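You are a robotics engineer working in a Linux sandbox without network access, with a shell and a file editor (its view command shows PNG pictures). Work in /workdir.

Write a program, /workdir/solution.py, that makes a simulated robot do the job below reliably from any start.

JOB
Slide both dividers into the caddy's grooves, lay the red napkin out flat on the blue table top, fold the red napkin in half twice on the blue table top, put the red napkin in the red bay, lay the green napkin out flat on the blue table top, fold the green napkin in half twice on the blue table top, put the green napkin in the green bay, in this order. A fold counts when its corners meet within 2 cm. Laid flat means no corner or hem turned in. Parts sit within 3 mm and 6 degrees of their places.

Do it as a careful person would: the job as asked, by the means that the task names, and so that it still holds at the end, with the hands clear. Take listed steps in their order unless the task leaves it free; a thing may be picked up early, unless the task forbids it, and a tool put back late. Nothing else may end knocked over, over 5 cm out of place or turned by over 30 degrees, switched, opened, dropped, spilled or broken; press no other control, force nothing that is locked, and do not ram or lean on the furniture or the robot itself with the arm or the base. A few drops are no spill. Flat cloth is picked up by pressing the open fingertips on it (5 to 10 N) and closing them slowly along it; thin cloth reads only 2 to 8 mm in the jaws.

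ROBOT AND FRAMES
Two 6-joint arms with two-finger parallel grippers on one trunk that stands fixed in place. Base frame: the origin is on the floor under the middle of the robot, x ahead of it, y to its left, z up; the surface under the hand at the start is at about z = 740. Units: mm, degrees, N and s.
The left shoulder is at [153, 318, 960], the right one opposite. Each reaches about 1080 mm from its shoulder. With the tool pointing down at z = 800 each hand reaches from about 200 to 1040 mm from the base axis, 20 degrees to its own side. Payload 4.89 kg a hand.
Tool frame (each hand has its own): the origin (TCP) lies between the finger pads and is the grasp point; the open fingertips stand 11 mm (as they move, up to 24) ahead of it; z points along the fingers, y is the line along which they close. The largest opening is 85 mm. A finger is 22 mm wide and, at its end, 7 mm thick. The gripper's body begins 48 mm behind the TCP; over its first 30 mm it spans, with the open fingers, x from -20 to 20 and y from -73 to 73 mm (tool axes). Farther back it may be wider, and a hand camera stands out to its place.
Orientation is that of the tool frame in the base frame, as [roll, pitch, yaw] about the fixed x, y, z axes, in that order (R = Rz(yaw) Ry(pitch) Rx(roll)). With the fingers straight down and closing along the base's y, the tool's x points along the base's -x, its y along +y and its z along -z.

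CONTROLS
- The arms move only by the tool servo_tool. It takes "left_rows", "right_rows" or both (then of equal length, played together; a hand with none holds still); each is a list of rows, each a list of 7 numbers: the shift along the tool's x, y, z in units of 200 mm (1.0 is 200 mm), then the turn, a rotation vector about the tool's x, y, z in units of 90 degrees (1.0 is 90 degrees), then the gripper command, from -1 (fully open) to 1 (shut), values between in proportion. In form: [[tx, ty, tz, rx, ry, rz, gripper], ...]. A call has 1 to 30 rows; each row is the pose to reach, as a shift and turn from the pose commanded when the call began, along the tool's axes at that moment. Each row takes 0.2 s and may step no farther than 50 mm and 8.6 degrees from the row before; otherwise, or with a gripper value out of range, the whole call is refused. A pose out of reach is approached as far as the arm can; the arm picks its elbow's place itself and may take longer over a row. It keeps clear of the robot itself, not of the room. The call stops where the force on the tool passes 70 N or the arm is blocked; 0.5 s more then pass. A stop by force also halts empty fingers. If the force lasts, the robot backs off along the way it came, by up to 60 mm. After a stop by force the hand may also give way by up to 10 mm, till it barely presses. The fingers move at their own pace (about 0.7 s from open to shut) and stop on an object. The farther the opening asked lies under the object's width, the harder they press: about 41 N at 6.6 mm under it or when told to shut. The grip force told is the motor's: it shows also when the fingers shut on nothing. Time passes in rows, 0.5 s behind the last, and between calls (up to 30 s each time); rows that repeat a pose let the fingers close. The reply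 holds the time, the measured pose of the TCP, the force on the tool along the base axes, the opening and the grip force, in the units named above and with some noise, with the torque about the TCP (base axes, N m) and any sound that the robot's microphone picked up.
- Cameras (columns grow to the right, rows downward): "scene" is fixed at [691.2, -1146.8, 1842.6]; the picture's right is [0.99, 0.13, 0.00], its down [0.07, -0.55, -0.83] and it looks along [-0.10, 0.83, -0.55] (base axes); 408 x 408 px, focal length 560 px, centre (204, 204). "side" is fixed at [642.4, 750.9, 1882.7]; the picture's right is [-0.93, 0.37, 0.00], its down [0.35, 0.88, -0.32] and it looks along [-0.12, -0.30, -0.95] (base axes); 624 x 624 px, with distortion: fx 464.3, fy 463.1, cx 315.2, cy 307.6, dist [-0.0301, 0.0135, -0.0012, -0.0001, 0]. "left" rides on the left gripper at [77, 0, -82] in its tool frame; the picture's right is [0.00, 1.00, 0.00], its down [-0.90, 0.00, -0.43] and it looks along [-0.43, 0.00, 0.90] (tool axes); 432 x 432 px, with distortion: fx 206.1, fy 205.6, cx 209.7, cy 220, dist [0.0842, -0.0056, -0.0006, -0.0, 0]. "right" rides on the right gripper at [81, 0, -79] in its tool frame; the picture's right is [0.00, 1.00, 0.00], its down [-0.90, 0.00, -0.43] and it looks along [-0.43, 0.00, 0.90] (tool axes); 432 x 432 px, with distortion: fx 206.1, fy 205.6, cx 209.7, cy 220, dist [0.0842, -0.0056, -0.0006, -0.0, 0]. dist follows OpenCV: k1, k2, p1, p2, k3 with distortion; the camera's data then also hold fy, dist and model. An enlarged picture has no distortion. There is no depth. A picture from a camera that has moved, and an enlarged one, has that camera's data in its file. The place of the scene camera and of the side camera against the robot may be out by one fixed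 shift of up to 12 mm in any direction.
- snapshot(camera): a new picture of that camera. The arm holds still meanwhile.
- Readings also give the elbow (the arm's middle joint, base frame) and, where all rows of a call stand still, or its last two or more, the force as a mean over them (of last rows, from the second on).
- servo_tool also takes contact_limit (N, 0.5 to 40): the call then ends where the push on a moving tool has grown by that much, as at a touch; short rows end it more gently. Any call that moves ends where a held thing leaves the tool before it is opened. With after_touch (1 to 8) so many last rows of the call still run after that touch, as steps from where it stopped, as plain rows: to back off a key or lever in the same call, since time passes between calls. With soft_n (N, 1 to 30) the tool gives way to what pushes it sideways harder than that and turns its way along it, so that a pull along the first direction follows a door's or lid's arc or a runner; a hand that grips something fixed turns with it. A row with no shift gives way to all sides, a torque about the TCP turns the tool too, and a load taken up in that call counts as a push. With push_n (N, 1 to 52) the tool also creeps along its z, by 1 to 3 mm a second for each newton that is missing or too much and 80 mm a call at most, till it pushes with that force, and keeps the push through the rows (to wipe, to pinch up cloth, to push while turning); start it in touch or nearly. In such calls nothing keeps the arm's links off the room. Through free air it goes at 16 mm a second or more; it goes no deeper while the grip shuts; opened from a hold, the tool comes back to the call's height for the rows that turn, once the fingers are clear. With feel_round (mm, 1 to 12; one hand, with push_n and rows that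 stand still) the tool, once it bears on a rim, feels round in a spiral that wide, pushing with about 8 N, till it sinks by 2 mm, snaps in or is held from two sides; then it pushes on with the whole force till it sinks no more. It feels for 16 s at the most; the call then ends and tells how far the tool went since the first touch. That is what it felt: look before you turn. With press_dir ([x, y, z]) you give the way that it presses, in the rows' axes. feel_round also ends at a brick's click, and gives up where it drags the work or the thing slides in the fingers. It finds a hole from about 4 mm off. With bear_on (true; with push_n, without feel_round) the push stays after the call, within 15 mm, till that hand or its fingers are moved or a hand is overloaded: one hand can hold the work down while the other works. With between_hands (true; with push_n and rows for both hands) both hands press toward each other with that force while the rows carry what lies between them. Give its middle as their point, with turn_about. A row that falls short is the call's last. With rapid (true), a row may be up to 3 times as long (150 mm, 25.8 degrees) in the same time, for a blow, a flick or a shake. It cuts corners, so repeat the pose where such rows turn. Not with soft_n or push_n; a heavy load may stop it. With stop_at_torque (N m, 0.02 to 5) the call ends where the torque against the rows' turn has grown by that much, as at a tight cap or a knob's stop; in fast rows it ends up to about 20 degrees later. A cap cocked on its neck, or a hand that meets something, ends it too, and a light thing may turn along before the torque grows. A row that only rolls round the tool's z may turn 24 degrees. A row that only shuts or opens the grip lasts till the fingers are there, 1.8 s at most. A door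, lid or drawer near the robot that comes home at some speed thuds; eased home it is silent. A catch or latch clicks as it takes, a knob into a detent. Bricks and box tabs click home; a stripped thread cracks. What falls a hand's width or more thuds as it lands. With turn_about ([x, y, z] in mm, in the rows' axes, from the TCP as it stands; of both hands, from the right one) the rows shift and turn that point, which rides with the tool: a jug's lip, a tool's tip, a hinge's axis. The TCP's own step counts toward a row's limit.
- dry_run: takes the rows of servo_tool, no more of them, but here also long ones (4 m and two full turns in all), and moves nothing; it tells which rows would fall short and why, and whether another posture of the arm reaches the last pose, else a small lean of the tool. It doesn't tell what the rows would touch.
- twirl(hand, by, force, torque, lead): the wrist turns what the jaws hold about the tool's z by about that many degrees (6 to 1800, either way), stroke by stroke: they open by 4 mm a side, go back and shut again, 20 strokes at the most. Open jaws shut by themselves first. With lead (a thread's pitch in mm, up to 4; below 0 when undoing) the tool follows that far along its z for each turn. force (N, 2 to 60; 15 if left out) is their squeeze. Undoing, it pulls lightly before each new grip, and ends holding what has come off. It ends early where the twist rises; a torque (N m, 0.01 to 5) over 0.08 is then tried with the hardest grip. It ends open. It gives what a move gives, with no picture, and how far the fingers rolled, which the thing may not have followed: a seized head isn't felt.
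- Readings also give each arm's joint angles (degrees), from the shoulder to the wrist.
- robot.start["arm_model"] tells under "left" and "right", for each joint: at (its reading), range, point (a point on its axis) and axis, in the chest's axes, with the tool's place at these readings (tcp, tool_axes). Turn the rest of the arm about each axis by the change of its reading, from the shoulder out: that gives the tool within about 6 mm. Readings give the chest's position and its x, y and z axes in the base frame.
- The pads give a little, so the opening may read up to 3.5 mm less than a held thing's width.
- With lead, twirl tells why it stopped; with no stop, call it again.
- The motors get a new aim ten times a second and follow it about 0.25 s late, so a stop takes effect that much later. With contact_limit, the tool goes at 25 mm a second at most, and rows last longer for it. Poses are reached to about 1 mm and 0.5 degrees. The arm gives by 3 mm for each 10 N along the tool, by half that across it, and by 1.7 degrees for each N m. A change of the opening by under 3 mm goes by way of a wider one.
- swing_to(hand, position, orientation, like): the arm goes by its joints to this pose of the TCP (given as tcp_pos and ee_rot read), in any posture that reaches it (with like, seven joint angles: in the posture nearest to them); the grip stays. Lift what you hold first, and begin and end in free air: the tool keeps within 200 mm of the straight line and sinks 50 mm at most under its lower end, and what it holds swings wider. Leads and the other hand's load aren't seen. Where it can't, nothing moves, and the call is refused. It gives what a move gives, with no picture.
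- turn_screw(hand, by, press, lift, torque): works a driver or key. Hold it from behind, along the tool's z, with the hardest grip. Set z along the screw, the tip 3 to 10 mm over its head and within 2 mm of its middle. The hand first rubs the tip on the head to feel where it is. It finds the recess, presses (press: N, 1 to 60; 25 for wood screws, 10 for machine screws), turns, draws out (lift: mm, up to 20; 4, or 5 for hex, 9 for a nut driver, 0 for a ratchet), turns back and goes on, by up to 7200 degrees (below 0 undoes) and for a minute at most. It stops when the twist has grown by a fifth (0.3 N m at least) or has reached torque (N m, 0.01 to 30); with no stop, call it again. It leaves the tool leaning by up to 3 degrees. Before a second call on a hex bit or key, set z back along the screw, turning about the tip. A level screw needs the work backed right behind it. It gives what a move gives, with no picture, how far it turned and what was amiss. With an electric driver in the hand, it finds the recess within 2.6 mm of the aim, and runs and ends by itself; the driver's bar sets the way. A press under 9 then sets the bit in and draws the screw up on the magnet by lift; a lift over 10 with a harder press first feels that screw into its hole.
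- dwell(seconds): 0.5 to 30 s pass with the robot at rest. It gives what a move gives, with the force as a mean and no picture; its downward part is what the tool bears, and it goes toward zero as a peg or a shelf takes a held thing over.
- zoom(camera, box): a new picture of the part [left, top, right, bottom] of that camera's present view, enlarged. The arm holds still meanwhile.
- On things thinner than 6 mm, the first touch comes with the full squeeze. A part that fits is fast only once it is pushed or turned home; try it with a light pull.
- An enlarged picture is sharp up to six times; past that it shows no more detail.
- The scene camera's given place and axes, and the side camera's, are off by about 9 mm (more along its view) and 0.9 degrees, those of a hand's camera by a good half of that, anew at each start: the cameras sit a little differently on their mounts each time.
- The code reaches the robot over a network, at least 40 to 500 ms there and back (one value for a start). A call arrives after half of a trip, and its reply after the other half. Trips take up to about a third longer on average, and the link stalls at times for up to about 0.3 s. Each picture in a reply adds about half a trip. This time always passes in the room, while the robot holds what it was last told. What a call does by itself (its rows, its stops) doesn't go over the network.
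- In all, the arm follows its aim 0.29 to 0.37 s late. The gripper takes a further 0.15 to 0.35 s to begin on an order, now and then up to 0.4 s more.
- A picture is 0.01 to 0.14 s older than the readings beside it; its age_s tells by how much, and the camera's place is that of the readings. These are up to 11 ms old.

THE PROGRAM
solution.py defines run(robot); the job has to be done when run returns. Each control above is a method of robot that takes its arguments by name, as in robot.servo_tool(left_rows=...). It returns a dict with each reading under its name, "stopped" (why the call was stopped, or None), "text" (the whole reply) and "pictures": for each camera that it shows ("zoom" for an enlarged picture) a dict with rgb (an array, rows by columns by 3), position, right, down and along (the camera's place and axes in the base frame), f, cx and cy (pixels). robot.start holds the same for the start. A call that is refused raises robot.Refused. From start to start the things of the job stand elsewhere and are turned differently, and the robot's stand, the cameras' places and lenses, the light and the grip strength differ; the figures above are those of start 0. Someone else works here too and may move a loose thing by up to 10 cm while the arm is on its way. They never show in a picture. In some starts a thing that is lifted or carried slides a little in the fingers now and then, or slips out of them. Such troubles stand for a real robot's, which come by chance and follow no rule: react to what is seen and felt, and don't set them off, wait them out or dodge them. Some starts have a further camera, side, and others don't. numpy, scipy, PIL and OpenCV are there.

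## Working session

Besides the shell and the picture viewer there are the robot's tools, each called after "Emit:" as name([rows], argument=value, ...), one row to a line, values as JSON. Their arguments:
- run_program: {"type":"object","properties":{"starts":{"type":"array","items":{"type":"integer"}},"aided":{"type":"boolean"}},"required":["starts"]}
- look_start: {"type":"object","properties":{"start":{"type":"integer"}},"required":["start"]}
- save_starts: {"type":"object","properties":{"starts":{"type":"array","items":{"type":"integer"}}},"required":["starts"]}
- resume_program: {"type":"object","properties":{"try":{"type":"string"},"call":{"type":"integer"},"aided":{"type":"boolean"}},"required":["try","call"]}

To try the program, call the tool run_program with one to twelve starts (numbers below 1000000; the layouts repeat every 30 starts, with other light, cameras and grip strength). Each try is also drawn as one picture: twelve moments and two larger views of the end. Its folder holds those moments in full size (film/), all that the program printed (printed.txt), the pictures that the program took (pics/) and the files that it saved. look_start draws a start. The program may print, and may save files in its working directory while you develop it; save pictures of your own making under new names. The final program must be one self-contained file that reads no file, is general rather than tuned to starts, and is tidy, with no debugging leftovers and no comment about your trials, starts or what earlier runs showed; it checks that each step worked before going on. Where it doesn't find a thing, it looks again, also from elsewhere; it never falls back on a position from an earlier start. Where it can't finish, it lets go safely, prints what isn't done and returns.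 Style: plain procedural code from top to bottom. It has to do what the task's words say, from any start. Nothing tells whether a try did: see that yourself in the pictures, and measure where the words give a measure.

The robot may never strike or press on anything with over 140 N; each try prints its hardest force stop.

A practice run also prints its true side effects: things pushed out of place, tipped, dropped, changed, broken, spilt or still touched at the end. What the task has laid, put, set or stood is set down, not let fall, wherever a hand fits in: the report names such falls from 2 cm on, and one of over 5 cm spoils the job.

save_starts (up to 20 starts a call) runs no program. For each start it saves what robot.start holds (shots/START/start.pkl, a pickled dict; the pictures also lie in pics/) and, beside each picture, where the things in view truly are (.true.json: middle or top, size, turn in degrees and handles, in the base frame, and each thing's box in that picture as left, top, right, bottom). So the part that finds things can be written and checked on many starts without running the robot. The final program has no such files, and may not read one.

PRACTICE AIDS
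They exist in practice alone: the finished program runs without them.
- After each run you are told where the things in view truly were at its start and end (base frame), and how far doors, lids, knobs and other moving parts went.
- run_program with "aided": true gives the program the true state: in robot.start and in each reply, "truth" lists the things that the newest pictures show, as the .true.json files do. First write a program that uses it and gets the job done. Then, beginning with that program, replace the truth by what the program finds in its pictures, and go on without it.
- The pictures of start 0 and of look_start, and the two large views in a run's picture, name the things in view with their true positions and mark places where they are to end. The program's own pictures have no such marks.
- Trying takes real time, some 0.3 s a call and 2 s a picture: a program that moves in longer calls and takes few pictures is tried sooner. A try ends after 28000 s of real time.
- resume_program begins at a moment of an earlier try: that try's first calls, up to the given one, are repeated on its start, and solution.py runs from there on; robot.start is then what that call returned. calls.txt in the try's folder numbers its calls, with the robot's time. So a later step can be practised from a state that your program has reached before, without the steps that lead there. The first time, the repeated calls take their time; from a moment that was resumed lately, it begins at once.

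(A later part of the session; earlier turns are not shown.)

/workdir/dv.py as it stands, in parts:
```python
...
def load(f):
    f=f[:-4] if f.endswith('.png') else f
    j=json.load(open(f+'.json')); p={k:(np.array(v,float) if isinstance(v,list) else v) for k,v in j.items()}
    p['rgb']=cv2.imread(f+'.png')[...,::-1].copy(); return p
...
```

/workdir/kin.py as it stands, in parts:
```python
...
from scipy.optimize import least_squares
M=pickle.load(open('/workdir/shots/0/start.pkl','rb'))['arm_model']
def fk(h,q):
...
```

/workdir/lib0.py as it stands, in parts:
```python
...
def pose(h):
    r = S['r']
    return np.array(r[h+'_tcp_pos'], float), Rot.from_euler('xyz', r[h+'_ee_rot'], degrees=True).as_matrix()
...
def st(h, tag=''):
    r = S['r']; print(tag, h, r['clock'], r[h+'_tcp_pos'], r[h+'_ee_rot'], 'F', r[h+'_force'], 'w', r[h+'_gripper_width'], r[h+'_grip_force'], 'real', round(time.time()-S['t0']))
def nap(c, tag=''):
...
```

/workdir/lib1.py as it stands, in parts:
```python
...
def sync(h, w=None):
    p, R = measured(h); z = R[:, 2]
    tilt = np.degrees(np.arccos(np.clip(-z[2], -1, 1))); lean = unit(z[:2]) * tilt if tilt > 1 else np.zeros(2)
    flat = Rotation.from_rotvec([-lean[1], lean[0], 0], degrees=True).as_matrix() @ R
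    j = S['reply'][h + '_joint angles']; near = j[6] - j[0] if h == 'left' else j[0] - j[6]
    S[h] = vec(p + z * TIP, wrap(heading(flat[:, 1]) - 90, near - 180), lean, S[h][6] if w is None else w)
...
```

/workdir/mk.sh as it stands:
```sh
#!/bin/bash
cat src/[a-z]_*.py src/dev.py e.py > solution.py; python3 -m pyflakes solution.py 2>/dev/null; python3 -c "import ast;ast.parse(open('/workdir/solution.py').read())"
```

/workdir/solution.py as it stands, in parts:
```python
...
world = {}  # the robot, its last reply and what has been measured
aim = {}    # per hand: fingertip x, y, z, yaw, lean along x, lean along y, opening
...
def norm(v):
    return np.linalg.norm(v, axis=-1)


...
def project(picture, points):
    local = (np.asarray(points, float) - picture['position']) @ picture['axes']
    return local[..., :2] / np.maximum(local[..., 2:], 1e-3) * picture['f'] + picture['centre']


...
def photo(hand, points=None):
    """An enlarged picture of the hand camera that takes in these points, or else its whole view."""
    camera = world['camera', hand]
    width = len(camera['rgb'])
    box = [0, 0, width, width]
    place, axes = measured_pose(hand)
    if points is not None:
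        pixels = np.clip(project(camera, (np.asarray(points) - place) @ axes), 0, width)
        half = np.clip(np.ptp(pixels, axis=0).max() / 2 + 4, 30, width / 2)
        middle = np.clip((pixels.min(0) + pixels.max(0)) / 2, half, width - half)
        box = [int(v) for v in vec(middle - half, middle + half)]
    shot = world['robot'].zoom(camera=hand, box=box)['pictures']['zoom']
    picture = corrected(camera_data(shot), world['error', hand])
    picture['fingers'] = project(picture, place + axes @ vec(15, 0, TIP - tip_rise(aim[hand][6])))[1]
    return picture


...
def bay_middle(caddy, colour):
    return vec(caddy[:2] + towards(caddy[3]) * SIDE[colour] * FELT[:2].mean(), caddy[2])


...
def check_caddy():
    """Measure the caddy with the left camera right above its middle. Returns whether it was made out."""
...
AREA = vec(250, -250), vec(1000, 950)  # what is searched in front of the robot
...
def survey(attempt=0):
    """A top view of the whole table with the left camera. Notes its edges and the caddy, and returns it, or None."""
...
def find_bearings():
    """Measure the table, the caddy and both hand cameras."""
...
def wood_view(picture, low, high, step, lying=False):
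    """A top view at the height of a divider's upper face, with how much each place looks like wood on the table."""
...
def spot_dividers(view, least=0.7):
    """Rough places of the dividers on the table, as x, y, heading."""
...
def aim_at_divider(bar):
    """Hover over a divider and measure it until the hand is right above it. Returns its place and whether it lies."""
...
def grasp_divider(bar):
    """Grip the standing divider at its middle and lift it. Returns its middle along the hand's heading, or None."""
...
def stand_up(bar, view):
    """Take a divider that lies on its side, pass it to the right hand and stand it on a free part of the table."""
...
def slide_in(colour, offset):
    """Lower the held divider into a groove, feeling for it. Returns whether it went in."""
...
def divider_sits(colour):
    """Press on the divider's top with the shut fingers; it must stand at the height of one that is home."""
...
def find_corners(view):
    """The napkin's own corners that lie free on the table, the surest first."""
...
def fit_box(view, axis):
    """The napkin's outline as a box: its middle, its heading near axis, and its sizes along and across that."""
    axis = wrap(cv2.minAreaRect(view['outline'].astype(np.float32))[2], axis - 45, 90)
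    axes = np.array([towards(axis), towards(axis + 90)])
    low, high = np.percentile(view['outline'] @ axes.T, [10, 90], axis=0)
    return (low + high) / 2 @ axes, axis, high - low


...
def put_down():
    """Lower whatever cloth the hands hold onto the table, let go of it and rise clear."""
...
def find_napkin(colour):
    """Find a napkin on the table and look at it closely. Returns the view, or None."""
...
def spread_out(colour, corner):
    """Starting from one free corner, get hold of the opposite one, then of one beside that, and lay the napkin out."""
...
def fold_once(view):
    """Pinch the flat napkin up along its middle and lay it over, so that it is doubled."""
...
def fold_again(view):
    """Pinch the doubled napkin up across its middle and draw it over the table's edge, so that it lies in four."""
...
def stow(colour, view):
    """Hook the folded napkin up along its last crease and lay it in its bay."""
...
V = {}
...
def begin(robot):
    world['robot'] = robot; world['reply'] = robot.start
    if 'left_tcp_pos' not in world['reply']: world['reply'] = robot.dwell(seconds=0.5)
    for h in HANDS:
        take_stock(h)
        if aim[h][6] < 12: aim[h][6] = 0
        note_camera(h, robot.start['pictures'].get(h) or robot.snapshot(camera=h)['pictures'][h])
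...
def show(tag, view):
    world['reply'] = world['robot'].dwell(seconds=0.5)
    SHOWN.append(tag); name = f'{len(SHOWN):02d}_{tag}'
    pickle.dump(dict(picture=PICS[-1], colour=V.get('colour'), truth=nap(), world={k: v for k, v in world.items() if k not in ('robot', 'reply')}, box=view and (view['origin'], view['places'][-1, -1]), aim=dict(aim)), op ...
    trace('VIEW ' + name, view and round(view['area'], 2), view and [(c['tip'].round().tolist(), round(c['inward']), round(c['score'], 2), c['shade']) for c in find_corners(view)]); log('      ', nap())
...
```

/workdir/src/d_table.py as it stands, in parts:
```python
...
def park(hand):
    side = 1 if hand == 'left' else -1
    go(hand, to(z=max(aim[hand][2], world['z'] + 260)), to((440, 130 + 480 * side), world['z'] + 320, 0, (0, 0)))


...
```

View /workdir/v/a.png

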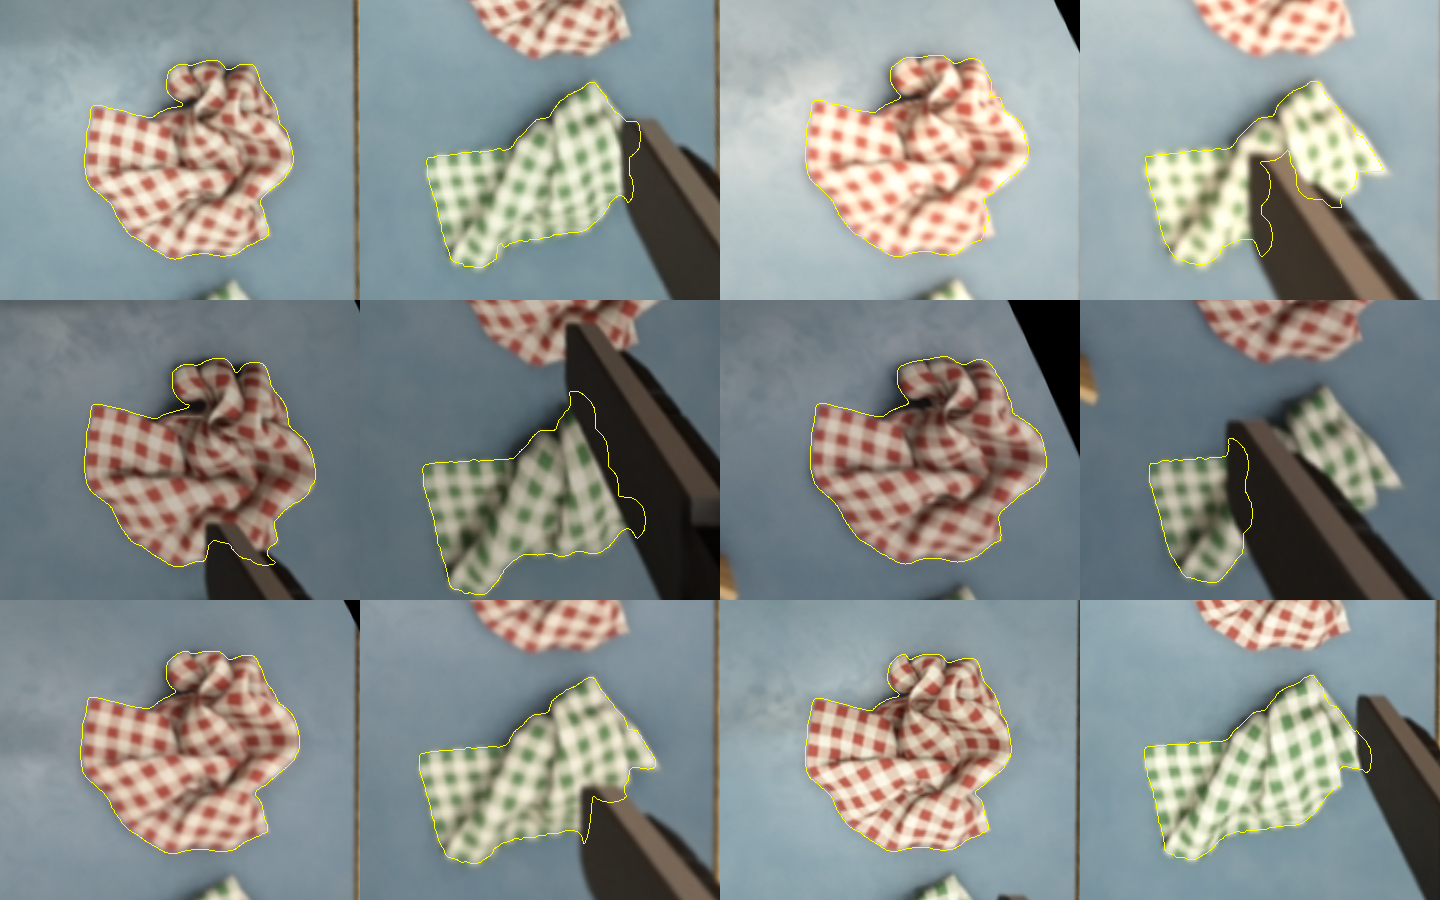

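```bash
cd /workdir; cat > mock.py <<'EOF'
"""Kinematic mock: runs solution.py's motion code with a drawn planar scene; reports row limits and reach."""
import sys, os, pickle, numpy as np, cv2
from scipy.spatial.transform import Rotation as R
sys.path.insert(0, '/workdir'); import kin
class Mock:
    class Refused(Exception): pass
    def __init__(s):
        s.start = pickle.load(open('/workdir/shots/0/start.pkl', 'rb')); s.t = 0; s.pose = {}; s.q = {}; s.w = {}; s.held = 2.0; s.cam = {}; s.polys = []; s.bars = [(576, 360, -58, 0), (692, 323, -92, 0)]; s.ik = True
        for h in ('left', 'right'):
            s.pose[h] = (np.array(s.start[h+'_tcp_pos'], float), R.from_euler('xyz', s.start[h+'_ee_rot'], degrees=True).as_matrix()); s.q[h] = np.array(s.start[h+'_joint angles']); s.w[h] = 85
            p = s.start['pictures'][h]; P, A = s.pose[h]; s.cam[h] = (A.T@(np.array(p['position'])-P), A.T@np.array([p['right'], p['down'], p['along']]).T)
    def reply(s, stopped=None):
        r = dict(clock=s.t, text='', stopped=stopped, pictures={})
        for h, (P, A) in s.pose.items():
            r.update({h+'_tcp_pos': P.tolist(), h+'_ee_rot': R.from_matrix(A).as_euler('xyz', degrees=True).tolist(), h+'_force': [0, 0, 7], h+'_ft_torque': [0, 0, 0], h+'_gripper_width': max(s.w[h], s.held), h+'_grip_force': 41, h+'_joint angles': s.q[h].tolist()})
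        return r
    def dwell(s, seconds): s.t += seconds; return s.reply()
    def servo_tool(s, left_rows=None, right_rows=None, **o):
        for h, rows in (('left', left_rows), ('right', right_rows)):
            if not rows: continue
            assert len(rows) <= 30
            P0, A0 = s.pose[h]; bad = None
            for i, r in enumerate(rows):
                P = P0+A0@np.array(r[:3])*200; A = A0@R.from_rotvec(np.array(r[3:6])*90, degrees=True).as_matrix()
                assert np.linalg.norm(P-s.pose[h][0]) <= 50 and R.from_matrix(A.T@s.pose[h][1]).magnitude() <= np.radians(8.6), (h, i)
                s.pose[h] = P, A; s.w[h] = (1-r[6])*42.5
                if s.ik and (i % 3 == 0 or i == len(rows)-1):
                    s.q[h], e, pts = kin.ik(h, P, A, s.q[h])
                    if e > 3 or abs(s.q[h][6]) > 168: bad = (h, round(s.t), P.round(), s.q[h].round(), round(e, 1))
            if bad: print('REACH', *bad)
        if left_rows and right_rows: assert len(left_rows) == len(right_rows)
        s.t += 0.2*len(left_rows or right_rows)+0.8
        return s.reply()
    def zoom(s, camera, box):
        P, A = s.pose[camera]; C, B = P+A@s.cam[camera][0], A@s.cam[camera][1]; k = 432/(box[2]-box[0]); f = 206*k; cx, cy = (210-box[0])*k, (220-box[1])*k
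        u, v = np.meshgrid(np.arange(432)+.5, np.arange(432)+.5); d = np.dstack([(u-cx)/f, (v-cy)/f, np.ones_like(u)])@B.T
        def at(z): return C[:2]+d[..., :2]*(z-C[2])/d[..., 2:]
        im = np.full((432, 432, 3), (190, 130, 80), np.uint8); p = at(740)
        im[((p > (329, -92)) & (p < (887, 852))).all(-1)] = (110, 140, 165)
        p = at(746)-(589, 45); im[(abs(p) < (230, 108)).all(-1)] = (170, 120, 70)
        m = (abs(p[..., 0]) > 34.4) & (abs(p) < (217.7, 95.6)).all(-1); im[m & (p[..., 0] < 0)] = (190, 60, 55); im[m & (p[..., 0] > 0)] = (70, 130, 70)
        for x, y, a, lying in s.bars:
            p = (at(750 if lying else 792)-(x, y))@R.from_euler('z', a, degrees=True).as_matrix()[:2, :2]; im[(abs(p) < (99, 26 if lying else 5)).all(-1)] = (215, 170, 115)
        for x, y, a, sx, sy, col in s.polys:
            p = (at(741)-(x, y))@R.from_euler('z', a, degrees=True).as_matrix()[:2, :2]+(sx/2, sy/2); m = ((p > 0) & (p < (sx, sy))).all(-1); n = ((p//11.54) % 2).sum(-1).astype(int)
            im[m] = np.array({'red': [(235, 220, 205), (220, 175, 160), (190, 80, 70)], 'green': [(235, 225, 205), (180, 195, 165), (85, 135, 80)]}[col])[n[m]]
        s.t += 0.5
        return dict(pictures=dict(zoom=dict(rgb=cv2.GaussianBlur(im, (0, 0), .6), position=C, right=B[:, 0], down=B[:, 1], along=B[:, 2], f=f, cx=cx, cy=cy)))
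os.chdir('/tmp'); exec(open('/workdir/solution.py').read())
robot = Mock(); begin(robot)
EOF
cat > /tmp/t.py <<'EOF'
exec(open('/workdir/mock.py').read())
print(find_bearings(), world['caddy'], world['table'], robot.t)
robot.held=10; robot.bars=[(576,360,-58,0),(692,323,-92,0)]
print(check_caddy()); view=survey(); bars=spot_dividers(wood_view(view['picture'],*AREA,3.)); print(bars); bar,l=aim_at_divider(bars[0]); print(bar,l); off=grasp_divider(bar); print(slide_in('red',off), divider_sits('red'))
robot.bars=[(576,360,-58,1),(692,323,-92,0)]; view=survey(); bars=spot_dividers(wood_view(view['picture'],*AREA,3.)); print(bars); bar,l=aim_at_divider(min(bars,key=lambda b:b[0])); print(bar,l)
_h=holds; holds=lambda h,w: aim[h][6]<1; stand_up(bar,view); holds=_h; print('stood',robot.t)
robot.bars=[]; robot.held=2
for colour,poly in (('red',(490,680,-11,130,170)),('green',(740,660,8,130,170))):
    V['colour']=colour; robot.polys=[poly+(colour,)]
    view=find_napkin(colour); cs=find_corners(view); print(cs[:2]); c=min(cs,key=lambda c:c['tip'].sum())
    _look=look
    def look(hand,colour,centre,size,yaw=0):
        robot.polys=[(555,275,0,120,120,colour)] if hand=='right' else [(540,345,45,110,110,colour)]
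        return _look(hand,colour,centre,size,yaw)
    _f=find_corners; find_corners=lambda v: sorted(_f(v),key=lambda c: min(norm(c['tip']-(495,215)),norm(c['tip']-(618,345))))
    print(spread_out(colour,c), robot.t); look=_look; find_corners=_f
    robot.polys=[(562,347,3,300,300,colour)]; view=look('left',colour,(560,350),420); show('flat',view); print(view['area'],fit_box(view,0),fold_once(view), robot.t)
    robot.polys=[(478,347,-2,150,300,colour)]; view=look('left',colour,(490,345),380); print(view['area'],fit_box(view,90),fold_again(view), robot.t)
    robot.polys=[(476,290,1,150,150,colour)]; view=look('left',colour,(480,290),260); print(view['area'],stow(colour,view), robot.t)
    show('bay', look('left', colour, bay_middle(world['caddy'], colour)[:2], 260)); put_down()
topple
EOF
./mk.sh; time python3 /tmp/t.py; grep "fold . at\|packet" /tmp/log.txt
```

```text
True [588.9  44.9 746.    0. ] [[331. -88.]
 [880. 848.]] 47.1
True
[array([577., 359., -58.]), array([694., 326., -92.])]
[576.  360.  -58.1] False
True False
[array([694., 326., -92.]), array([565., 362., -56.])]
[576.2 359.7 -58. ] True
stood 127.80000000000003
[{'tip': array([409.5, 608.9]), 'inward': 33.962222105596894, 'score': 0.9182304997146288, 'shade': 0}, {'tip': array([442.3, 775.9]), 'inward': -55.985383446254914, 'score': 0.892523700136937, 'shade': 0}]
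True 207.00000000000003
1.0158 (array([562.5, 347.1]), 3.0484964847564697, array([301.7, 301.5])) True 233.20000000000005
REACH right 267 [ 582.  226. 1022.] [ 37.  67.   0.   2.  52.  74. -55.] 29.0
0.5096888888888889 (array([478. , 347.1]), 87.86492156982422, array([301.1, 151.3])) True 271.1000000000001
0.2550777777777778 True 300.0000000000001
[{'tip': array([687.2, 566.8]), 'inward': 52.790496615194975, 'score': 0.9400358699477736, 'shade': 0}, {'tip': array([663.7, 735.6]), 'inward': -37.31213279013977, 'score': 0.9051783868915437, 'shade': 0}]
True 389.79999999999995
1.0100666666666667 (array([562.2, 346.9]), 2.9491240978240967, array([300.8, 300.6])) True 415.9999999999999
REACH right 449 [ 582.  226. 1022.] [ 37.  67.   0.   2.  52.  74. -55.] 29.0
0.5068333333333334 (array([478.1, 346.9]), 87.97388458251953, array([300.4, 150.7])) True 453.89999999999986
0.2536888888888889 True 483.39999999999986
210 [6] fold 1 at [555.4 483.6] [569.6 210.6]
237 [7] fold 2 at [402.6 349.9] [553.1 344.4]
275 [8] packet [475.8 290.1] 0.94 [150.7 150.6]
393 [10] fold 1 at [555.3 483. ] [569.3 210.8]
419 [11] fold 2 at [403.1 349.6] [553.1 344.3]
457 [12] packet [475.8 290. ] 0.95 [150.2 150.3]
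real	0m12.853s
user	0m12.884s
sys	0m0.465s
```

```bash
cd /workdir; sed -i "s/go(hand, to(z=max(aim\[hand\]\[2\], world\['z'\] + 260)), to((440/go(hand, to(z=max(aim[hand][2], world['z'] + 260), lean=(0, 0)), to((440/" src/d_table.py; ./mk.sh; python3 /tmp/t.py | grep -c REACH
```

```text
0
```

Emit:
run_program(starts=[0,1,2,3,4,5,6,7,8,9,10,11], aided=true)

```text
start 0: the program ran to its end; ended at 481 s after 225 calls; force stops 0; side effects: none; picture: runs/034_start0/film.png
truly, at the start (base frame, mm): divider middle [576.0, 360.0, 766.0], turned -58.0 degrees; divider middle [692.0, 323.0, 766.0], turned -92.0 degrees; red napkin middle [475.0, 701.0, 759.0], its own corners [[462.0, 781.0, 741.0], [390.0, 681.0, 764.0], [434.0, 593.0, 741.0], [567.0, 773.0, 741.0]], 31% lying open; blue table top top [608.0, 380.0, 740.0], turned -90.0 degrees; red bay top [463.0, 45.0, 746.0], turned -90.0 degrees; green napkin middle [695.0, 690.0, 757.0], its own corners [[692.0, 796.0, 759.0], [682.0, 703.0, 741.0], [690.0, 562.0, 741.0], [730.0, 737.0, 741.0]], 25% lying open; green bay top [715.0, 45.0, 746.0], turned -90.0 degrees; table caddy middle [589.0, 45.0, 762.0], turned -90.0 degrees
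truly, at the end (base frame, mm): divider middle [567.0, 44.0, 772.0], turned -90.0 degrees; divider middle [611.0, 44.0, 791.0], turned -90.0 degrees; red napkin middle [464.0, 59.0, 754.0], its own corners [[404.0, -29.0, 747.0], [402.0, 25.0, 747.0], [401.0, 38.0, 747.0], [382.0, 29.0, 747.0]], 27% lying open; blue table top top [608.0, 380.0, 740.0], turned -90.0 degrees; red bay top [463.0, 45.0, 746.0], turned -90.0 degrees; green napkin middle [695.0, 690.0, 757.0], its own corners [[692.0, 796.0, 759.0], [682.0, 703.0, 741.0], [690.0, 562.0, 741.0], [730.0, 737.0, 741.0]], 25% lying open; green bay top [715.0, 45.0, 746.0], turned -90.0 degrees; table caddy middle [589.0, 45.0, 762.0], turned -90.0 degrees
truly, parts that move: light switch rocker turns from -7 (shut) to 7 (open) degrees: 7 at the start, 7 to 7 on the way, 7 at the end
red True
green False
flat ([261.0, 263.0, 293.0, 296.0, 361.0, 422.0], 0.95, 752.0)
strip ([35.0, 40.0, 276.0, 284.0, 291.0, 303.0], 0.51, 755.0)
packet ([10.0, 18.0, 26.0, 33.0, 41.0, 50.0], 0.27, 764.0)
cap

start 1: the program ran to its end; ended at 359 s after 163 calls; force stops 0; side effects: none; picture: runs/034_start1/film.png
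truly, at the start (base frame, mm): divider middle [560.0, 298.0, 766.0], turned -110.0 degrees; divider middle [648.0, 346.0, 766.0], turned -101.0 degrees; red napkin middle [475.0, 701.0, 759.0], its own corners [[462.0, 781.0, 741.0], [390.0, 681.0, 764.0], [434.0, 593.0, 741.0], [567.0, 773.0, 741.0]], 31% lying open; blue table top top [608.0, 380.0, 740.0], turned -90.0 degrees; red bay top [463.0, 45.0, 746.0], turned -90.0 degrees; green napkin middle [695.0, 690.0, 757.0], its own corners [[692.0, 796.0, 759.0], [682.0, 703.0, 741.0], [690.0, 562.0, 741.0], [730.0, 737.0, 741.0]], 25% lying open; green bay top [715.0, 45.0, 746.0], turned -90.0 degrees; table caddy middle [589.0, 45.0, 762.0], turned -90.0 degrees
truly, at the end (base frame, mm): divider middle [567.0, 44.0, 772.0], turned -90.0 degrees; divider middle [603.0, 221.0, 776.0], turned -108.0 degrees; red napkin middle [475.0, 701.0, 759.0], its own corners [[462.0, 781.0, 741.0], [390.0, 681.0, 764.0], [434.0, 593.0, 741.0], [567.0, 773.0, 741.0]], 31% lying open; blue table top top [608.0, 380.0, 740.0], turned -90.0 degrees; red bay top [463.0, 45.0, 746.0], turned -90.0 degrees; green napkin middle [622.0, 478.0, 755.0], its own corners [[469.0, 439.0, 741.0], [597.0, 439.0, 741.0], [635.0, 446.0, 776.0], [693.0, 543.0, 740.0]], 24% lying open; green bay top [715.0, 45.0, 746.0], turned -90.0 degrees; table caddy middle [589.0, 45.0, 762.0], turned -90.0 degrees
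truly, parts that move: light switch rocker turns from -7 (shut) to 7 (open) degrees: 7 at the start, 7 to 7 on the way, 7 at the end
red True
green False
flat ([52.0, 119.0, 128.0, 142.0, 170.0, 247.0], 0.24, 794.0)

start 2: the program ran to its end; ended at 471 s after 225 calls; force stops 0; side effects: none; picture: runs/034_start2/film.png
truly, at the start (base frame, mm): divider middle [545.0, 345.0, 766.0], turned -118.0 degrees; divider middle [686.0, 343.0, 766.0], turned -81.0 degrees; red napkin middle [475.0, 701.0, 759.0], its own corners [[462.0, 781.0, 741.0], [390.0, 681.0, 764.0], [434.0, 593.0, 741.0], [567.0, 773.0, 741.0]], 31% lying open; blue table top top [608.0, 380.0, 740.0], turned -90.0 degrees; red bay top [463.0, 45.0, 746.0], turned -90.0 degrees; green napkin middle [695.0, 690.0, 757.0], its own corners [[692.0, 796.0, 759.0], [682.0, 703.0, 741.0], [690.0, 562.0, 741.0], [730.0, 737.0, 741.0]], 25% lying open; green bay top [715.0, 45.0, 746.0], turned -90.0 degrees; table caddy middle [589.0, 45.0, 762.0], turned -90.0 degrees; light switch rocker middle [884.0, -200.0, 1143.0], turned to 7.0 degrees (shut -7.0, open 7.0)
truly, at the end (base frame, mm): divider middle [567.0, 45.0, 772.0], turned -90.0 degrees; divider middle [611.0, 45.0, 772.0], turned -90.0 degrees; red napkin middle [454.0, 61.0, 754.0], its own corners [[384.0, -17.0, 747.0], [398.0, -25.0, 747.0], [407.0, 55.0, 747.0], [397.0, 62.0, 747.0]], 28% lying open; blue table top top [608.0, 380.0, 740.0], turned -90.0 degrees; red bay top [463.0, 45.0, 746.0], turned -90.0 degrees; green napkin middle [695.0, 690.0, 757.0], its own corners [[692.0, 796.0, 759.0], [682.0, 703.0, 741.0], [690.0, 562.0, 741.0], [730.0, 737.0, 741.0]], 25% lying open; green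 bay top [715.0, 45.0, 746.0], turned -90.0 degrees; table caddy middle [589.0, 45.0, 762.0], turned -90.0 degrees
truly, parts that move: light switch rocker turns from -7 (shut) to 7 (open) degrees: 7 at the start, 7 to 7 on the way, 7 at the end
red True
green True
flat ([271.0, 283.0, 302.0, 302.0, 390.0, 426.0], 0.97, 761.0)
strip ([5.0, 48.0, 270.0, 273.0, 304.0, 308.0], 0.51, 751.0)
packet ([4.0, 6.0, 6.0, 11.0, 13.0, 17.0], 0.25, 756.0)
bay ([12.0, 16.0, 76.0, 80.0, 81.0, 87.0], 0.28, 776.0)

start 3: the program ran to its end; ended at 434 s after 202 calls; force stops 0; side effects: none; picture: runs/034_start3/film.png
truly, at the start (base frame, mm): divider middle [570.0, 296.0, 766.0], turned -76.0 degrees; divider middle [693.0, 315.0, 766.0], turned -80.0 degrees; red napkin middle [475.0, 701.0, 759.0], its own corners [[462.0, 781.0, 741.0], [390.0, 681.0, 764.0], [434.0, 593.0, 741.0], [567.0, 773.0, 741.0]], 31% lying open; blue table top top [608.0, 380.0, 740.0], turned -90.0 degrees; red bay top [463.0, 45.0, 746.0], turned -90.0 degrees; green napkin middle [695.0, 690.0, 757.0], its own corners [[692.0, 796.0, 759.0], [682.0, 703.0, 741.0], [690.0, 562.0, 741.0], [730.0, 737.0, 741.0]], 25% lying open; green bay top [715.0, 45.0, 746.0], turned -90.0 degrees; table caddy middle [589.0, 45.0, 762.0], turned -90.0 degrees
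truly, at the end (base frame, mm): divider middle [567.0, 44.0, 772.0], turned -90.0 degrees; divider middle [612.0, 45.0, 772.0], turned -90.0 degrees; red napkin middle [475.0, 701.0, 759.0], its own corners [[462.0, 781.0, 741.0], [390.0, 681.0, 764.0], [434.0, 593.0, 741.0], [567.0, 773.0, 741.0]], 31% lying open; blue table top top [608.0, 380.0, 740.0], turned -90.0 degrees; red bay top [463.0, 45.0, 746.0], turned -90.0 degrees; green napkin middle [716.0, 44.0, 754.0], its own corners [[655.0, -23.0, 767.0], [685.0, -22.0, 747.0], [628.0, -12.0, 750.0], [668.0, -8.0, 759.0]], 25% lying open; green bay top [715.0, 45.0, 746.0], turned -90.0 degrees; table caddy middle [589.0, 45.0, 762.0], turned -90.0 degrees; light switch rocker middle [884.0, -200.0, 1143.0], turned to 7.0 degrees (shut -7.0, open 7.0)
truly, parts that move: light switch rocker turns from -7 (shut) to 7 (open) degrees: 7 at the start, 7 to 7 on the way, 7 at the end
red True
green True
flat ([264.0, 270.0, 293.0, 304.0, 381.0, 416.0], 0.94, 752.0)
strip ([7.0, 41.0, 271.0, 274.0, 300.0, 303.0], 0.52, 751.0)
packet ([22.0, 23.0, 26.0, 29.0, 29.0, 39.0], 0.26, 763.0)
bay ([21.0, 25.0, 34.0, 36.0, 41.0, 58.0], 0.25, 774.0)

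start 4: the program ran to its end; ended at 360 s after 161 calls; force stops 1, the hardest at 70 N; side effects: none; picture: runs/034_start4/film.png
truly, at the start (base frame, mm): divider middle [560.0, 312.0, 766.0], turned -92.0 degrees; divider middle [656.0, 281.0, 766.0], turned -73.0 degrees; red napkin middle [475.0, 701.0, 759.0], its own corners [[462.0, 781.0, 741.0], [390.0, 681.0, 764.0], [434.0, 593.0, 741.0], [567.0, 773.0, 741.0]], 31% lying open; blue table top top [608.0, 380.0, 740.0], turned -90.0 degrees; red bay top [463.0, 45.0, 746.0], turned -90.0 degrees; green napkin middle [695.0, 690.0, 757.0], its own corners [[692.0, 796.0, 759.0], [682.0, 703.0, 741.0], [690.0, 562.0, 741.0], [730.0, 737.0, 741.0]], 25% lying open; green bay top [715.0, 45.0, 746.0], turned -90.0 degrees; table caddy middle [589.0, 45.0, 762.0], turned -90.0 degrees; light switch rocker middle [884.0, -200.0, 1143.0], turned to 7.0 degrees (shut -7.0, open 7.0)
truly, at the end (base frame, mm): divider middle [567.0, 44.0, 772.0], turned -90.0 degrees; divider middle [611.0, 44.0, 772.0], turned -90.0 degrees; red napkin middle [467.0, 51.0, 752.0], its own corners [[407.0, -13.0, 752.0], [393.0, -18.0, 747.0], [398.0, -25.0, 748.0], [386.0, -1.0, 747.0]], 24% lying open; blue table top top [608.0, 380.0, 740.0], turned -90.0 degrees; red bay top [463.0, 45.0, 746.0], turned -90.0 degrees; green napkin middle [695.0, 690.0, 757.0], its own corners [[692.0, 796.0, 759.0], [682.0, 703.0, 741.0], [690.0, 562.0, 741.0], [730.0, 737.0, 741.0]], 25% lying open; green bay top [715.0, 45.0, 746.0], turned -90.0 degrees; table caddy middle [589.0, 45.0, 762.0], turned -90.0 degrees
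truly, parts that move: light switch rocker turns from -7 (shut) to 7 (open) degrees: 7 at the start, 7 to 7 on the way, 7 at the end
red True
green True
flat ([254.0, 264.0, 269.0, 303.0, 384.0, 384.0], 0.95, 760.0)
strip ([17.0, 36.0, 271.0, 273.0, 293.0, 297.0], 0.5, 754.0)
packet ([6.0, 20.0, 25.0, 31.0, 36.0, 43.0], 0.28, 759.0)
bay ([9.0, 16.0, 16.0, 18.0, 25.0, 27.0], 0.24, 774.0)

start 5: the program crashed; ended at 280 s after 147 calls; force stops 0; side effects: none; picture: runs/034_start5/film.png
truly, at the start (base frame, mm): divider middle [575.0, 300.0, 766.0], turned -101.0 degrees; divider middle [643.0, 330.0, 766.0], turned -97.0 degrees; red napkin middle [475.0, 701.0, 759.0], its own corners [[462.0, 781.0, 741.0], [390.0, 681.0, 764.0], [434.0, 593.0, 741.0], [567.0, 773.0, 741.0]], 31% lying open; blue table top top [608.0, 380.0, 740.0], turned -90.0 degrees; red bay top [463.0, 45.0, 746.0], turned -90.0 degrees; green napkin middle [695.0, 690.0, 757.0], its own corners [[692.0, 796.0, 759.0], [682.0, 703.0, 741.0], [690.0, 562.0, 741.0], [730.0, 737.0, 741.0]], 25% lying open; green bay top [715.0, 45.0, 746.0], turned -90.0 degrees; table caddy middle [589.0, 45.0, 762.0], turned -90.0 degrees
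truly, at the end (base frame, mm): divider middle [531.0, 87.0, 775.0], turned -88.0 degrees; divider middle [567.0, 46.0, 772.0], turned -90.0 degrees; red napkin middle [475.0, 701.0, 759.0], its own corners [[462.0, 781.0, 741.0], [390.0, 681.0, 764.0], [434.0, 593.0, 741.0], [567.0, 773.0, 741.0]], 31% lying open; blue table top top [608.0, 380.0, 740.0], turned -90.0 degrees; red bay top [463.0, 45.0, 746.0], turned -90.0 degrees; green napkin middle [444.0, 366.0, 744.0], its own corners [[385.0, 173.0, 741.0], [584.0, 349.0, 741.0], [421.0, 549.0, 741.0], [505.0, 394.0, 740.0]], 55% lying open; green bay top [715.0, 45.0, 746.0], turned -90.0 degrees
truly, parts that move: light switch rocker turns from -7 (shut) to 7 (open) degrees: 7 at the start, 7 to 7 on the way, 7 at the end
red True
green False
Traceback (most recent call last):
  File "solution.py", line 1018, in run
    if spread_out(colour, find_corners(view)[0]): break
                          ~~~~~~~~~~~~~~~~~~^^^
IndexError: list index out of range

start 6: the program ran to its end; ended at 279 s after 138 calls; force stops 0; side effects: none; picture: runs/034_start6/film.png
truly, at the start (base frame, mm): divider middle [605.0, 295.0, 766.0], turned -92.0 degrees; divider middle [694.0, 288.0, 766.0], turned -66.0 degrees; red napkin middle [475.0, 701.0, 759.0], its own corners [[462.0, 781.0, 741.0], [390.0, 681.0, 764.0], [434.0, 593.0, 741.0], [567.0, 773.0, 741.0]], 31% lying open; blue table top top [608.0, 380.0, 740.0], turned -90.0 degrees; red bay top [463.0, 45.0, 746.0], turned -90.0 degrees; green napkin middle [695.0, 690.0, 757.0], its own corners [[692.0, 796.0, 759.0], [682.0, 703.0, 741.0], [690.0, 562.0, 741.0], [730.0, 737.0, 741.0]], 25% lying open; green bay top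 [715.0, 45.0, 746.0], turned -90.0 degrees; table caddy middle [589.0, 45.0, 762.0], turned -90.0 degrees
truly, at the end (base frame, mm): divider middle [567.0, 44.0, 772.0], turned -90.0 degrees; divider middle [611.0, 44.0, 772.0], turned -90.0 degrees; red napkin middle [456.0, 360.0, 744.0], its own corners [[385.0, 190.0, 741.0], [597.0, 346.0, 741.0], [427.0, 473.0, 746.0], [507.0, 374.0, 741.0]], 56% lying open; blue table top top [608.0, 380.0, 740.0], turned -90.0 degrees; red bay top [463.0, 44.0, 746.0], turned -90.0 degrees; green napkin middle [695.0, 690.0, 757.0], its own corners [[692.0, 796.0, 759.0], [682.0, 703.0, 741.0], [690.0, 562.0, 741.0], [730.0, 737.0, 741.0]], 25% lying open; green bay top [715.0, 44.0, 746.0], turned -90.0 degrees; table caddy middle [589.0, 44.0, 762.0], turned -90.0 degrees
truly, parts that move: light switch rocker turns from -7 (shut) to 7 (open) degrees: 7 at the start, 7 to 7 on the way, 7 at the end
red True
green True
flat ([94.0, 127.0, 212.0, 221.0, 263.0, 286.0], 0.56, 766.0)

start 7: the program ran to its end; ended at 227 s after 122 calls; force stops 0; side effects: none; picture: runs/034_start7/film.png
truly, at the start (base frame, mm): divider middle [596.0, 352.0, 766.0], turned -74.0 degrees; divider middle [678.0, 350.0, 766.0], turned -108.0 degrees; red napkin middle [474.0, 701.0, 759.0], its own corners [[462.0, 781.0, 741.0], [390.0, 682.0, 764.0], [434.0, 594.0, 741.0], [567.0, 773.0, 741.0]], 31% lying open; blue table top top [608.0, 380.0, 740.0], turned -90.0 degrees; red bay top [463.0, 45.0, 746.0], turned -90.0 degrees; green napkin middle [695.0, 691.0, 757.0], its own corners [[692.0, 796.0, 759.0], [681.0, 703.0, 741.0], [689.0, 562.0, 741.0], [729.0, 737.0, 741.0]], 25% lying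 open; green bay top [715.0, 45.0, 746.0], turned -90.0 degrees; table caddy middle [589.0, 45.0, 762.0], turned -90.0 degrees
truly, at the end (base frame, mm): divider middle [567.0, 45.0, 772.0], turned -90.0 degrees; divider middle [612.0, 45.0, 772.0], turned -90.0 degrees; red napkin middle [474.0, 701.0, 759.0], its own corners [[462.0, 781.0, 741.0], [390.0, 682.0, 764.0], [434.0, 594.0, 741.0], [567.0, 773.0, 741.0]], 31% lying open; blue table top top [608.0, 380.0, 740.0], turned -90.0 degrees; red bay top [463.0, 44.0, 746.0], turned -90.0 degrees; green napkin middle [436.0, 360.0, 759.0], its own corners [[436.0, 422.0, 741.0], [487.0, 426.0, 751.0], [478.0, 320.0, 743.0], [443.0, 298.0, 749.0]], 15% lying open; green bay top [715.0, 44.0, 746.0], turned -90.0 degrees; table caddy middle [589.0, 44.0, 762.0], turned -90.0 degrees
red True
green True
flat ([42.0, 52.0, 107.0, 110.0, 124.0, 135.0], 0.15, 794.0)

start 8: the program ran to its end; ended at 392 s after 154 calls; force stops 1, the hardest at 70 N; side effects: napkin red is still touched; picture: runs/034_start8/film.png
truly, at the start (base frame, mm): divider middle [588.0, 304.0, 766.0], turned -89.0 degrees; divider middle [694.0, 321.0, 766.0], turned -110.0 degrees; red napkin middle [475.0, 701.0, 759.0], its own corners [[462.0, 781.0, 741.0], [390.0, 681.0, 764.0], [434.0, 593.0, 741.0], [567.0, 773.0, 741.0]], 31% lying open; blue table top top [608.0, 380.0, 740.0], turned -90.0 degrees; red bay top [463.0, 45.0, 746.0], turned -90.0 degrees; green napkin middle [695.0, 690.0, 757.0], its own corners [[692.0, 796.0, 759.0], [682.0, 703.0, 741.0], [690.0, 562.0, 741.0], [730.0, 737.0, 741.0]], 25% lying open; green bay top [715.0, 45.0, 746.0], turned -90.0 degrees; table caddy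 middle [589.0, 45.0, 762.0], turned -90.0 degrees
truly, at the end (base frame, mm): divider middle [567.0, 45.0, 772.0], turned -90.0 degrees; divider middle [611.0, 45.0, 772.0], turned -90.0 degrees; red napkin middle [451.0, 295.0, 743.0], its own corners [[375.0, 227.0, 741.0], [381.0, 231.0, 741.0], [364.0, 240.0, 741.0], [376.0, 228.0, 741.0]], 26% lying open; blue table top top [608.0, 380.0, 740.0], turned -90.0 degrees; red bay top [463.0, 45.0, 746.0], turned -90.0 degrees; green napkin middle [695.0, 690.0, 757.0], its own corners [[692.0, 796.0, 759.0], [682.0, 703.0, 741.0], [690.0, 562.0, 741.0], [730.0, 737.0, 741.0]], 25% lying open; green bay top [715.0, 44.0, 746.0], turned -90.0 degrees; table caddy middle [589.0, 45.0, 762.0], turned -90.0 degrees
truly, parts that move: light switch rocker turns from -7 (shut) to 7 (open) degrees: 7 at the start, 7 to 7 on the way, 7 at the end
red True
green True
flat ([281.0, 287.0, 295.0, 304.0, 392.0, 431.0], 0.97, 762.0)
strip ([9.0, 51.0, 265.0, 274.0, 300.0, 309.0], 0.53, 750.0)
packet ([2.0, 6.0, 8.0, 16.0, 16.0, 18.0], 0.26, 753.0)

start 9: the program ran to its end; ended at 384 s after 172 calls; force stops 0; side effects: none; picture: runs/034_start9/film.png
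truly, at the start (base frame, mm): divider middle [600.0, 283.0, 766.0], turned -87.0 degrees; divider middle [685.0, 369.0, 766.0], turned -78.0 degrees; red napkin middle [475.0, 701.0, 759.0], its own corners [[462.0, 781.0, 741.0], [390.0, 681.0, 764.0], [434.0, 593.0, 741.0], [567.0, 773.0, 741.0]], 31% lying open; blue table top top [608.0, 380.0, 740.0], turned -90.0 degrees; red bay top [463.0, 45.0, 746.0], turned -90.0 degrees; green napkin middle [695.0, 690.0, 757.0], its own corners [[692.0, 796.0, 759.0], [682.0, 703.0, 741.0], [690.0, 562.0, 741.0], [730.0, 737.0, 741.0]], 25% lying open; green bay top [715.0, 45.0, 746.0], turned -90.0 degrees; table caddy middle [589.0, 45.0, 762.0], turned -90.0 degrees
truly, at the end (base frame, mm): divider middle [567.0, 45.0, 772.0], turned -90.0 degrees; divider middle [611.0, 45.0, 772.0], turned -90.0 degrees; red napkin middle [475.0, 701.0, 759.0], its own corners [[462.0, 781.0, 741.0], [390.0, 681.0, 764.0], [434.0, 593.0, 741.0], [567.0, 773.0, 741.0]], 31% lying open; blue table top top [608.0, 380.0, 740.0], turned -90.0 degrees; red bay top [463.0, 45.0, 746.0], turned -90.0 degrees; green napkin middle [717.0, 62.0, 760.0], its own corners [[656.0, -30.0, 751.0], [647.0, -22.0, 747.0], [639.0, 75.0, 756.0], [640.0, 86.0, 754.0]], 27% lying open; green bay top [715.0, 45.0, 746.0], turned -90.0 degrees; table caddy middle [589.0, 45.0, 762.0], turned -90.0 degrees
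red True
green True
flat ([229.0, 266.0, 276.0, 306.0, 358.0, 398.0], 0.83, 767.0)
strip ([23.0, 79.0, 277.0, 300.0, 300.0, 322.0], 0.52, 764.0)
packet ([16.0, 20.0, 25.0, 67.0, 77.0, 90.0], 0.3, 758.0)
bay ([11.0, 13.0, 98.0, 106.0, 108.0, 117.0], 0.27, 794.0)

start 10: the program ran to its end; ended at 385 s after 167 calls; force stops 1, the hardest at 70 N; side effects: none; picture: runs/034_start10/film.png
truly, at the start (base frame, mm): divider middle [619.0, 331.0, 766.0], turned -93.0 degrees; divider middle [549.0, 410.0, 766.0], turned -113.0 degrees; red napkin middle [475.0, 701.0, 759.0], its own corners [[462.0, 781.0, 741.0], [390.0, 681.0, 764.0], [434.0, 593.0, 741.0], [567.0, 773.0, 741.0]], 31% lying open; blue table top top [608.0, 380.0, 740.0], turned -90.0 degrees; red bay top [463.0, 45.0, 746.0], turned -90.0 degrees; green napkin middle [695.0, 690.0, 757.0], its own corners [[692.0, 796.0, 759.0], [682.0, 703.0, 741.0], [690.0, 562.0, 741.0], [730.0, 737.0, 741.0]], 25% lying open; green bay top [715.0, 45.0, 746.0], turned -90.0 degrees; table caddy middle [589.0, 45.0, 762.0], turned -90.0 degrees; light switch rocker middle [884.0, -200.0, 1143.0], turned to 7.0 degrees (shut -7.0, open 7.0)
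truly, at the end (base frame, mm): divider middle [609.0, 45.0, 772.0], turned -90.0 degrees; divider middle [565.0, 45.0, 772.0], turned -90.0 degrees; red napkin middle [484.0, 43.0, 753.0], its own corners [[429.0, -29.0, 770.0], [441.0, 3.0, 747.0], [425.0, -32.0, 747.0], [433.0, -8.0, 760.0]], 24% lying open; blue table top top [608.0, 380.0, 740.0], turned -90.0 degrees; red bay top [462.0, 45.0, 746.0], turned -90.0 degrees; green napkin middle [695.0, 690.0, 757.0], its own corners [[692.0, 796.0, 759.0], [682.0, 703.0, 741.0], [690.0, 562.0, 741.0], [730.0, 737.0, 741.0]], 25% lying open; green bay top [714.0, 45.0, 746.0], turned -90.0 degrees; table caddy middle [588.0, 45.0, 762.0], turned -90.0 degrees
truly, parts that move: light switch rocker turns from -7 (shut) to 7 (open) degrees: 7 at the start, 7 to 7 on the way, 7 at the end
red True
green True
flat ([268.0, 273.0, 283.0, 290.0, 382.0, 406.0], 0.96, 755.0)
strip ([24.0, 25.0, 265.0, 284.0, 286.0, 305.0], 0.5, 758.0)
packet ([9.0, 18.0, 18.0, 23.0, 24.0, 32.0], 0.25, 759.0)
bay ([19.0, 24.0, 24.0, 28.0, 38.0, 41.0], 0.24, 773.0)

start 11: the program ran to its end; ended at 295 s after 141 calls; force stops 1, the hardest at 70 N; side effects: none; picture: runs/034_start11/film.png
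truly, at the start (base frame, mm): divider middle [574.0, 327.0, 766.0], turned -83.0 degrees; divider middle [662.0, 330.0, 766.0], turned -112.0 degrees; red napkin middle [475.0, 701.0, 759.0], its own corners [[462.0, 781.0, 741.0], [390.0, 681.0, 764.0], [434.0, 593.0, 741.0], [567.0, 773.0, 741.0]], 31% lying open; blue table top top [608.0, 380.0, 740.0], turned -90.0 degrees; red bay top [463.0, 45.0, 746.0], turned -90.0 degrees; green napkin middle [695.0, 690.0, 757.0], its own corners [[692.0, 796.0, 759.0], [682.0, 703.0, 741.0], [690.0, 562.0, 741.0], [730.0, 737.0, 741.0]], 25% lying open; green bay top [715.0, 45.0, 746.0], turned -90.0 degrees; table caddy middle [589.0, 45.0, 762.0], turned -90.0 degrees
truly, at the end (base frame, mm): divider middle [567.0, 45.0, 772.0], turned -90.0 degrees; divider middle [611.0, 45.0, 772.0], turned -90.0 degrees; red napkin middle [475.0, 701.0, 759.0], its own corners [[462.0, 781.0, 741.0], [390.0, 681.0, 764.0], [434.0, 593.0, 741.0], [567.0, 773.0, 741.0]], 31% lying open; blue table top top [608.0, 380.0, 740.0], turned -90.0 degrees; red bay top [463.0, 45.0, 746.0], turned -90.0 degrees; green napkin middle [433.0, 324.0, 750.0], its own corners [[420.0, 301.0, 752.0], [480.0, 279.0, 741.0], [451.0, 467.0, 741.0], [427.0, 260.0, 741.0]], 27% lying open; green bay top [715.0, 45.0, 746.0], turned -90.0 degrees; table caddy middle [589.0, 45.0, 762.0], turned -90.0 degrees
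truly, parts that move: light switch rocker turns from -7 (shut) to 7 (open) degrees: 7 at the start, 7 to 7 on the way, 7 at the end
red True
green True
flat ([43.0, 56.0, 65.0, 169.0, 190.0, 208.0], 0.27, 787.0)
```

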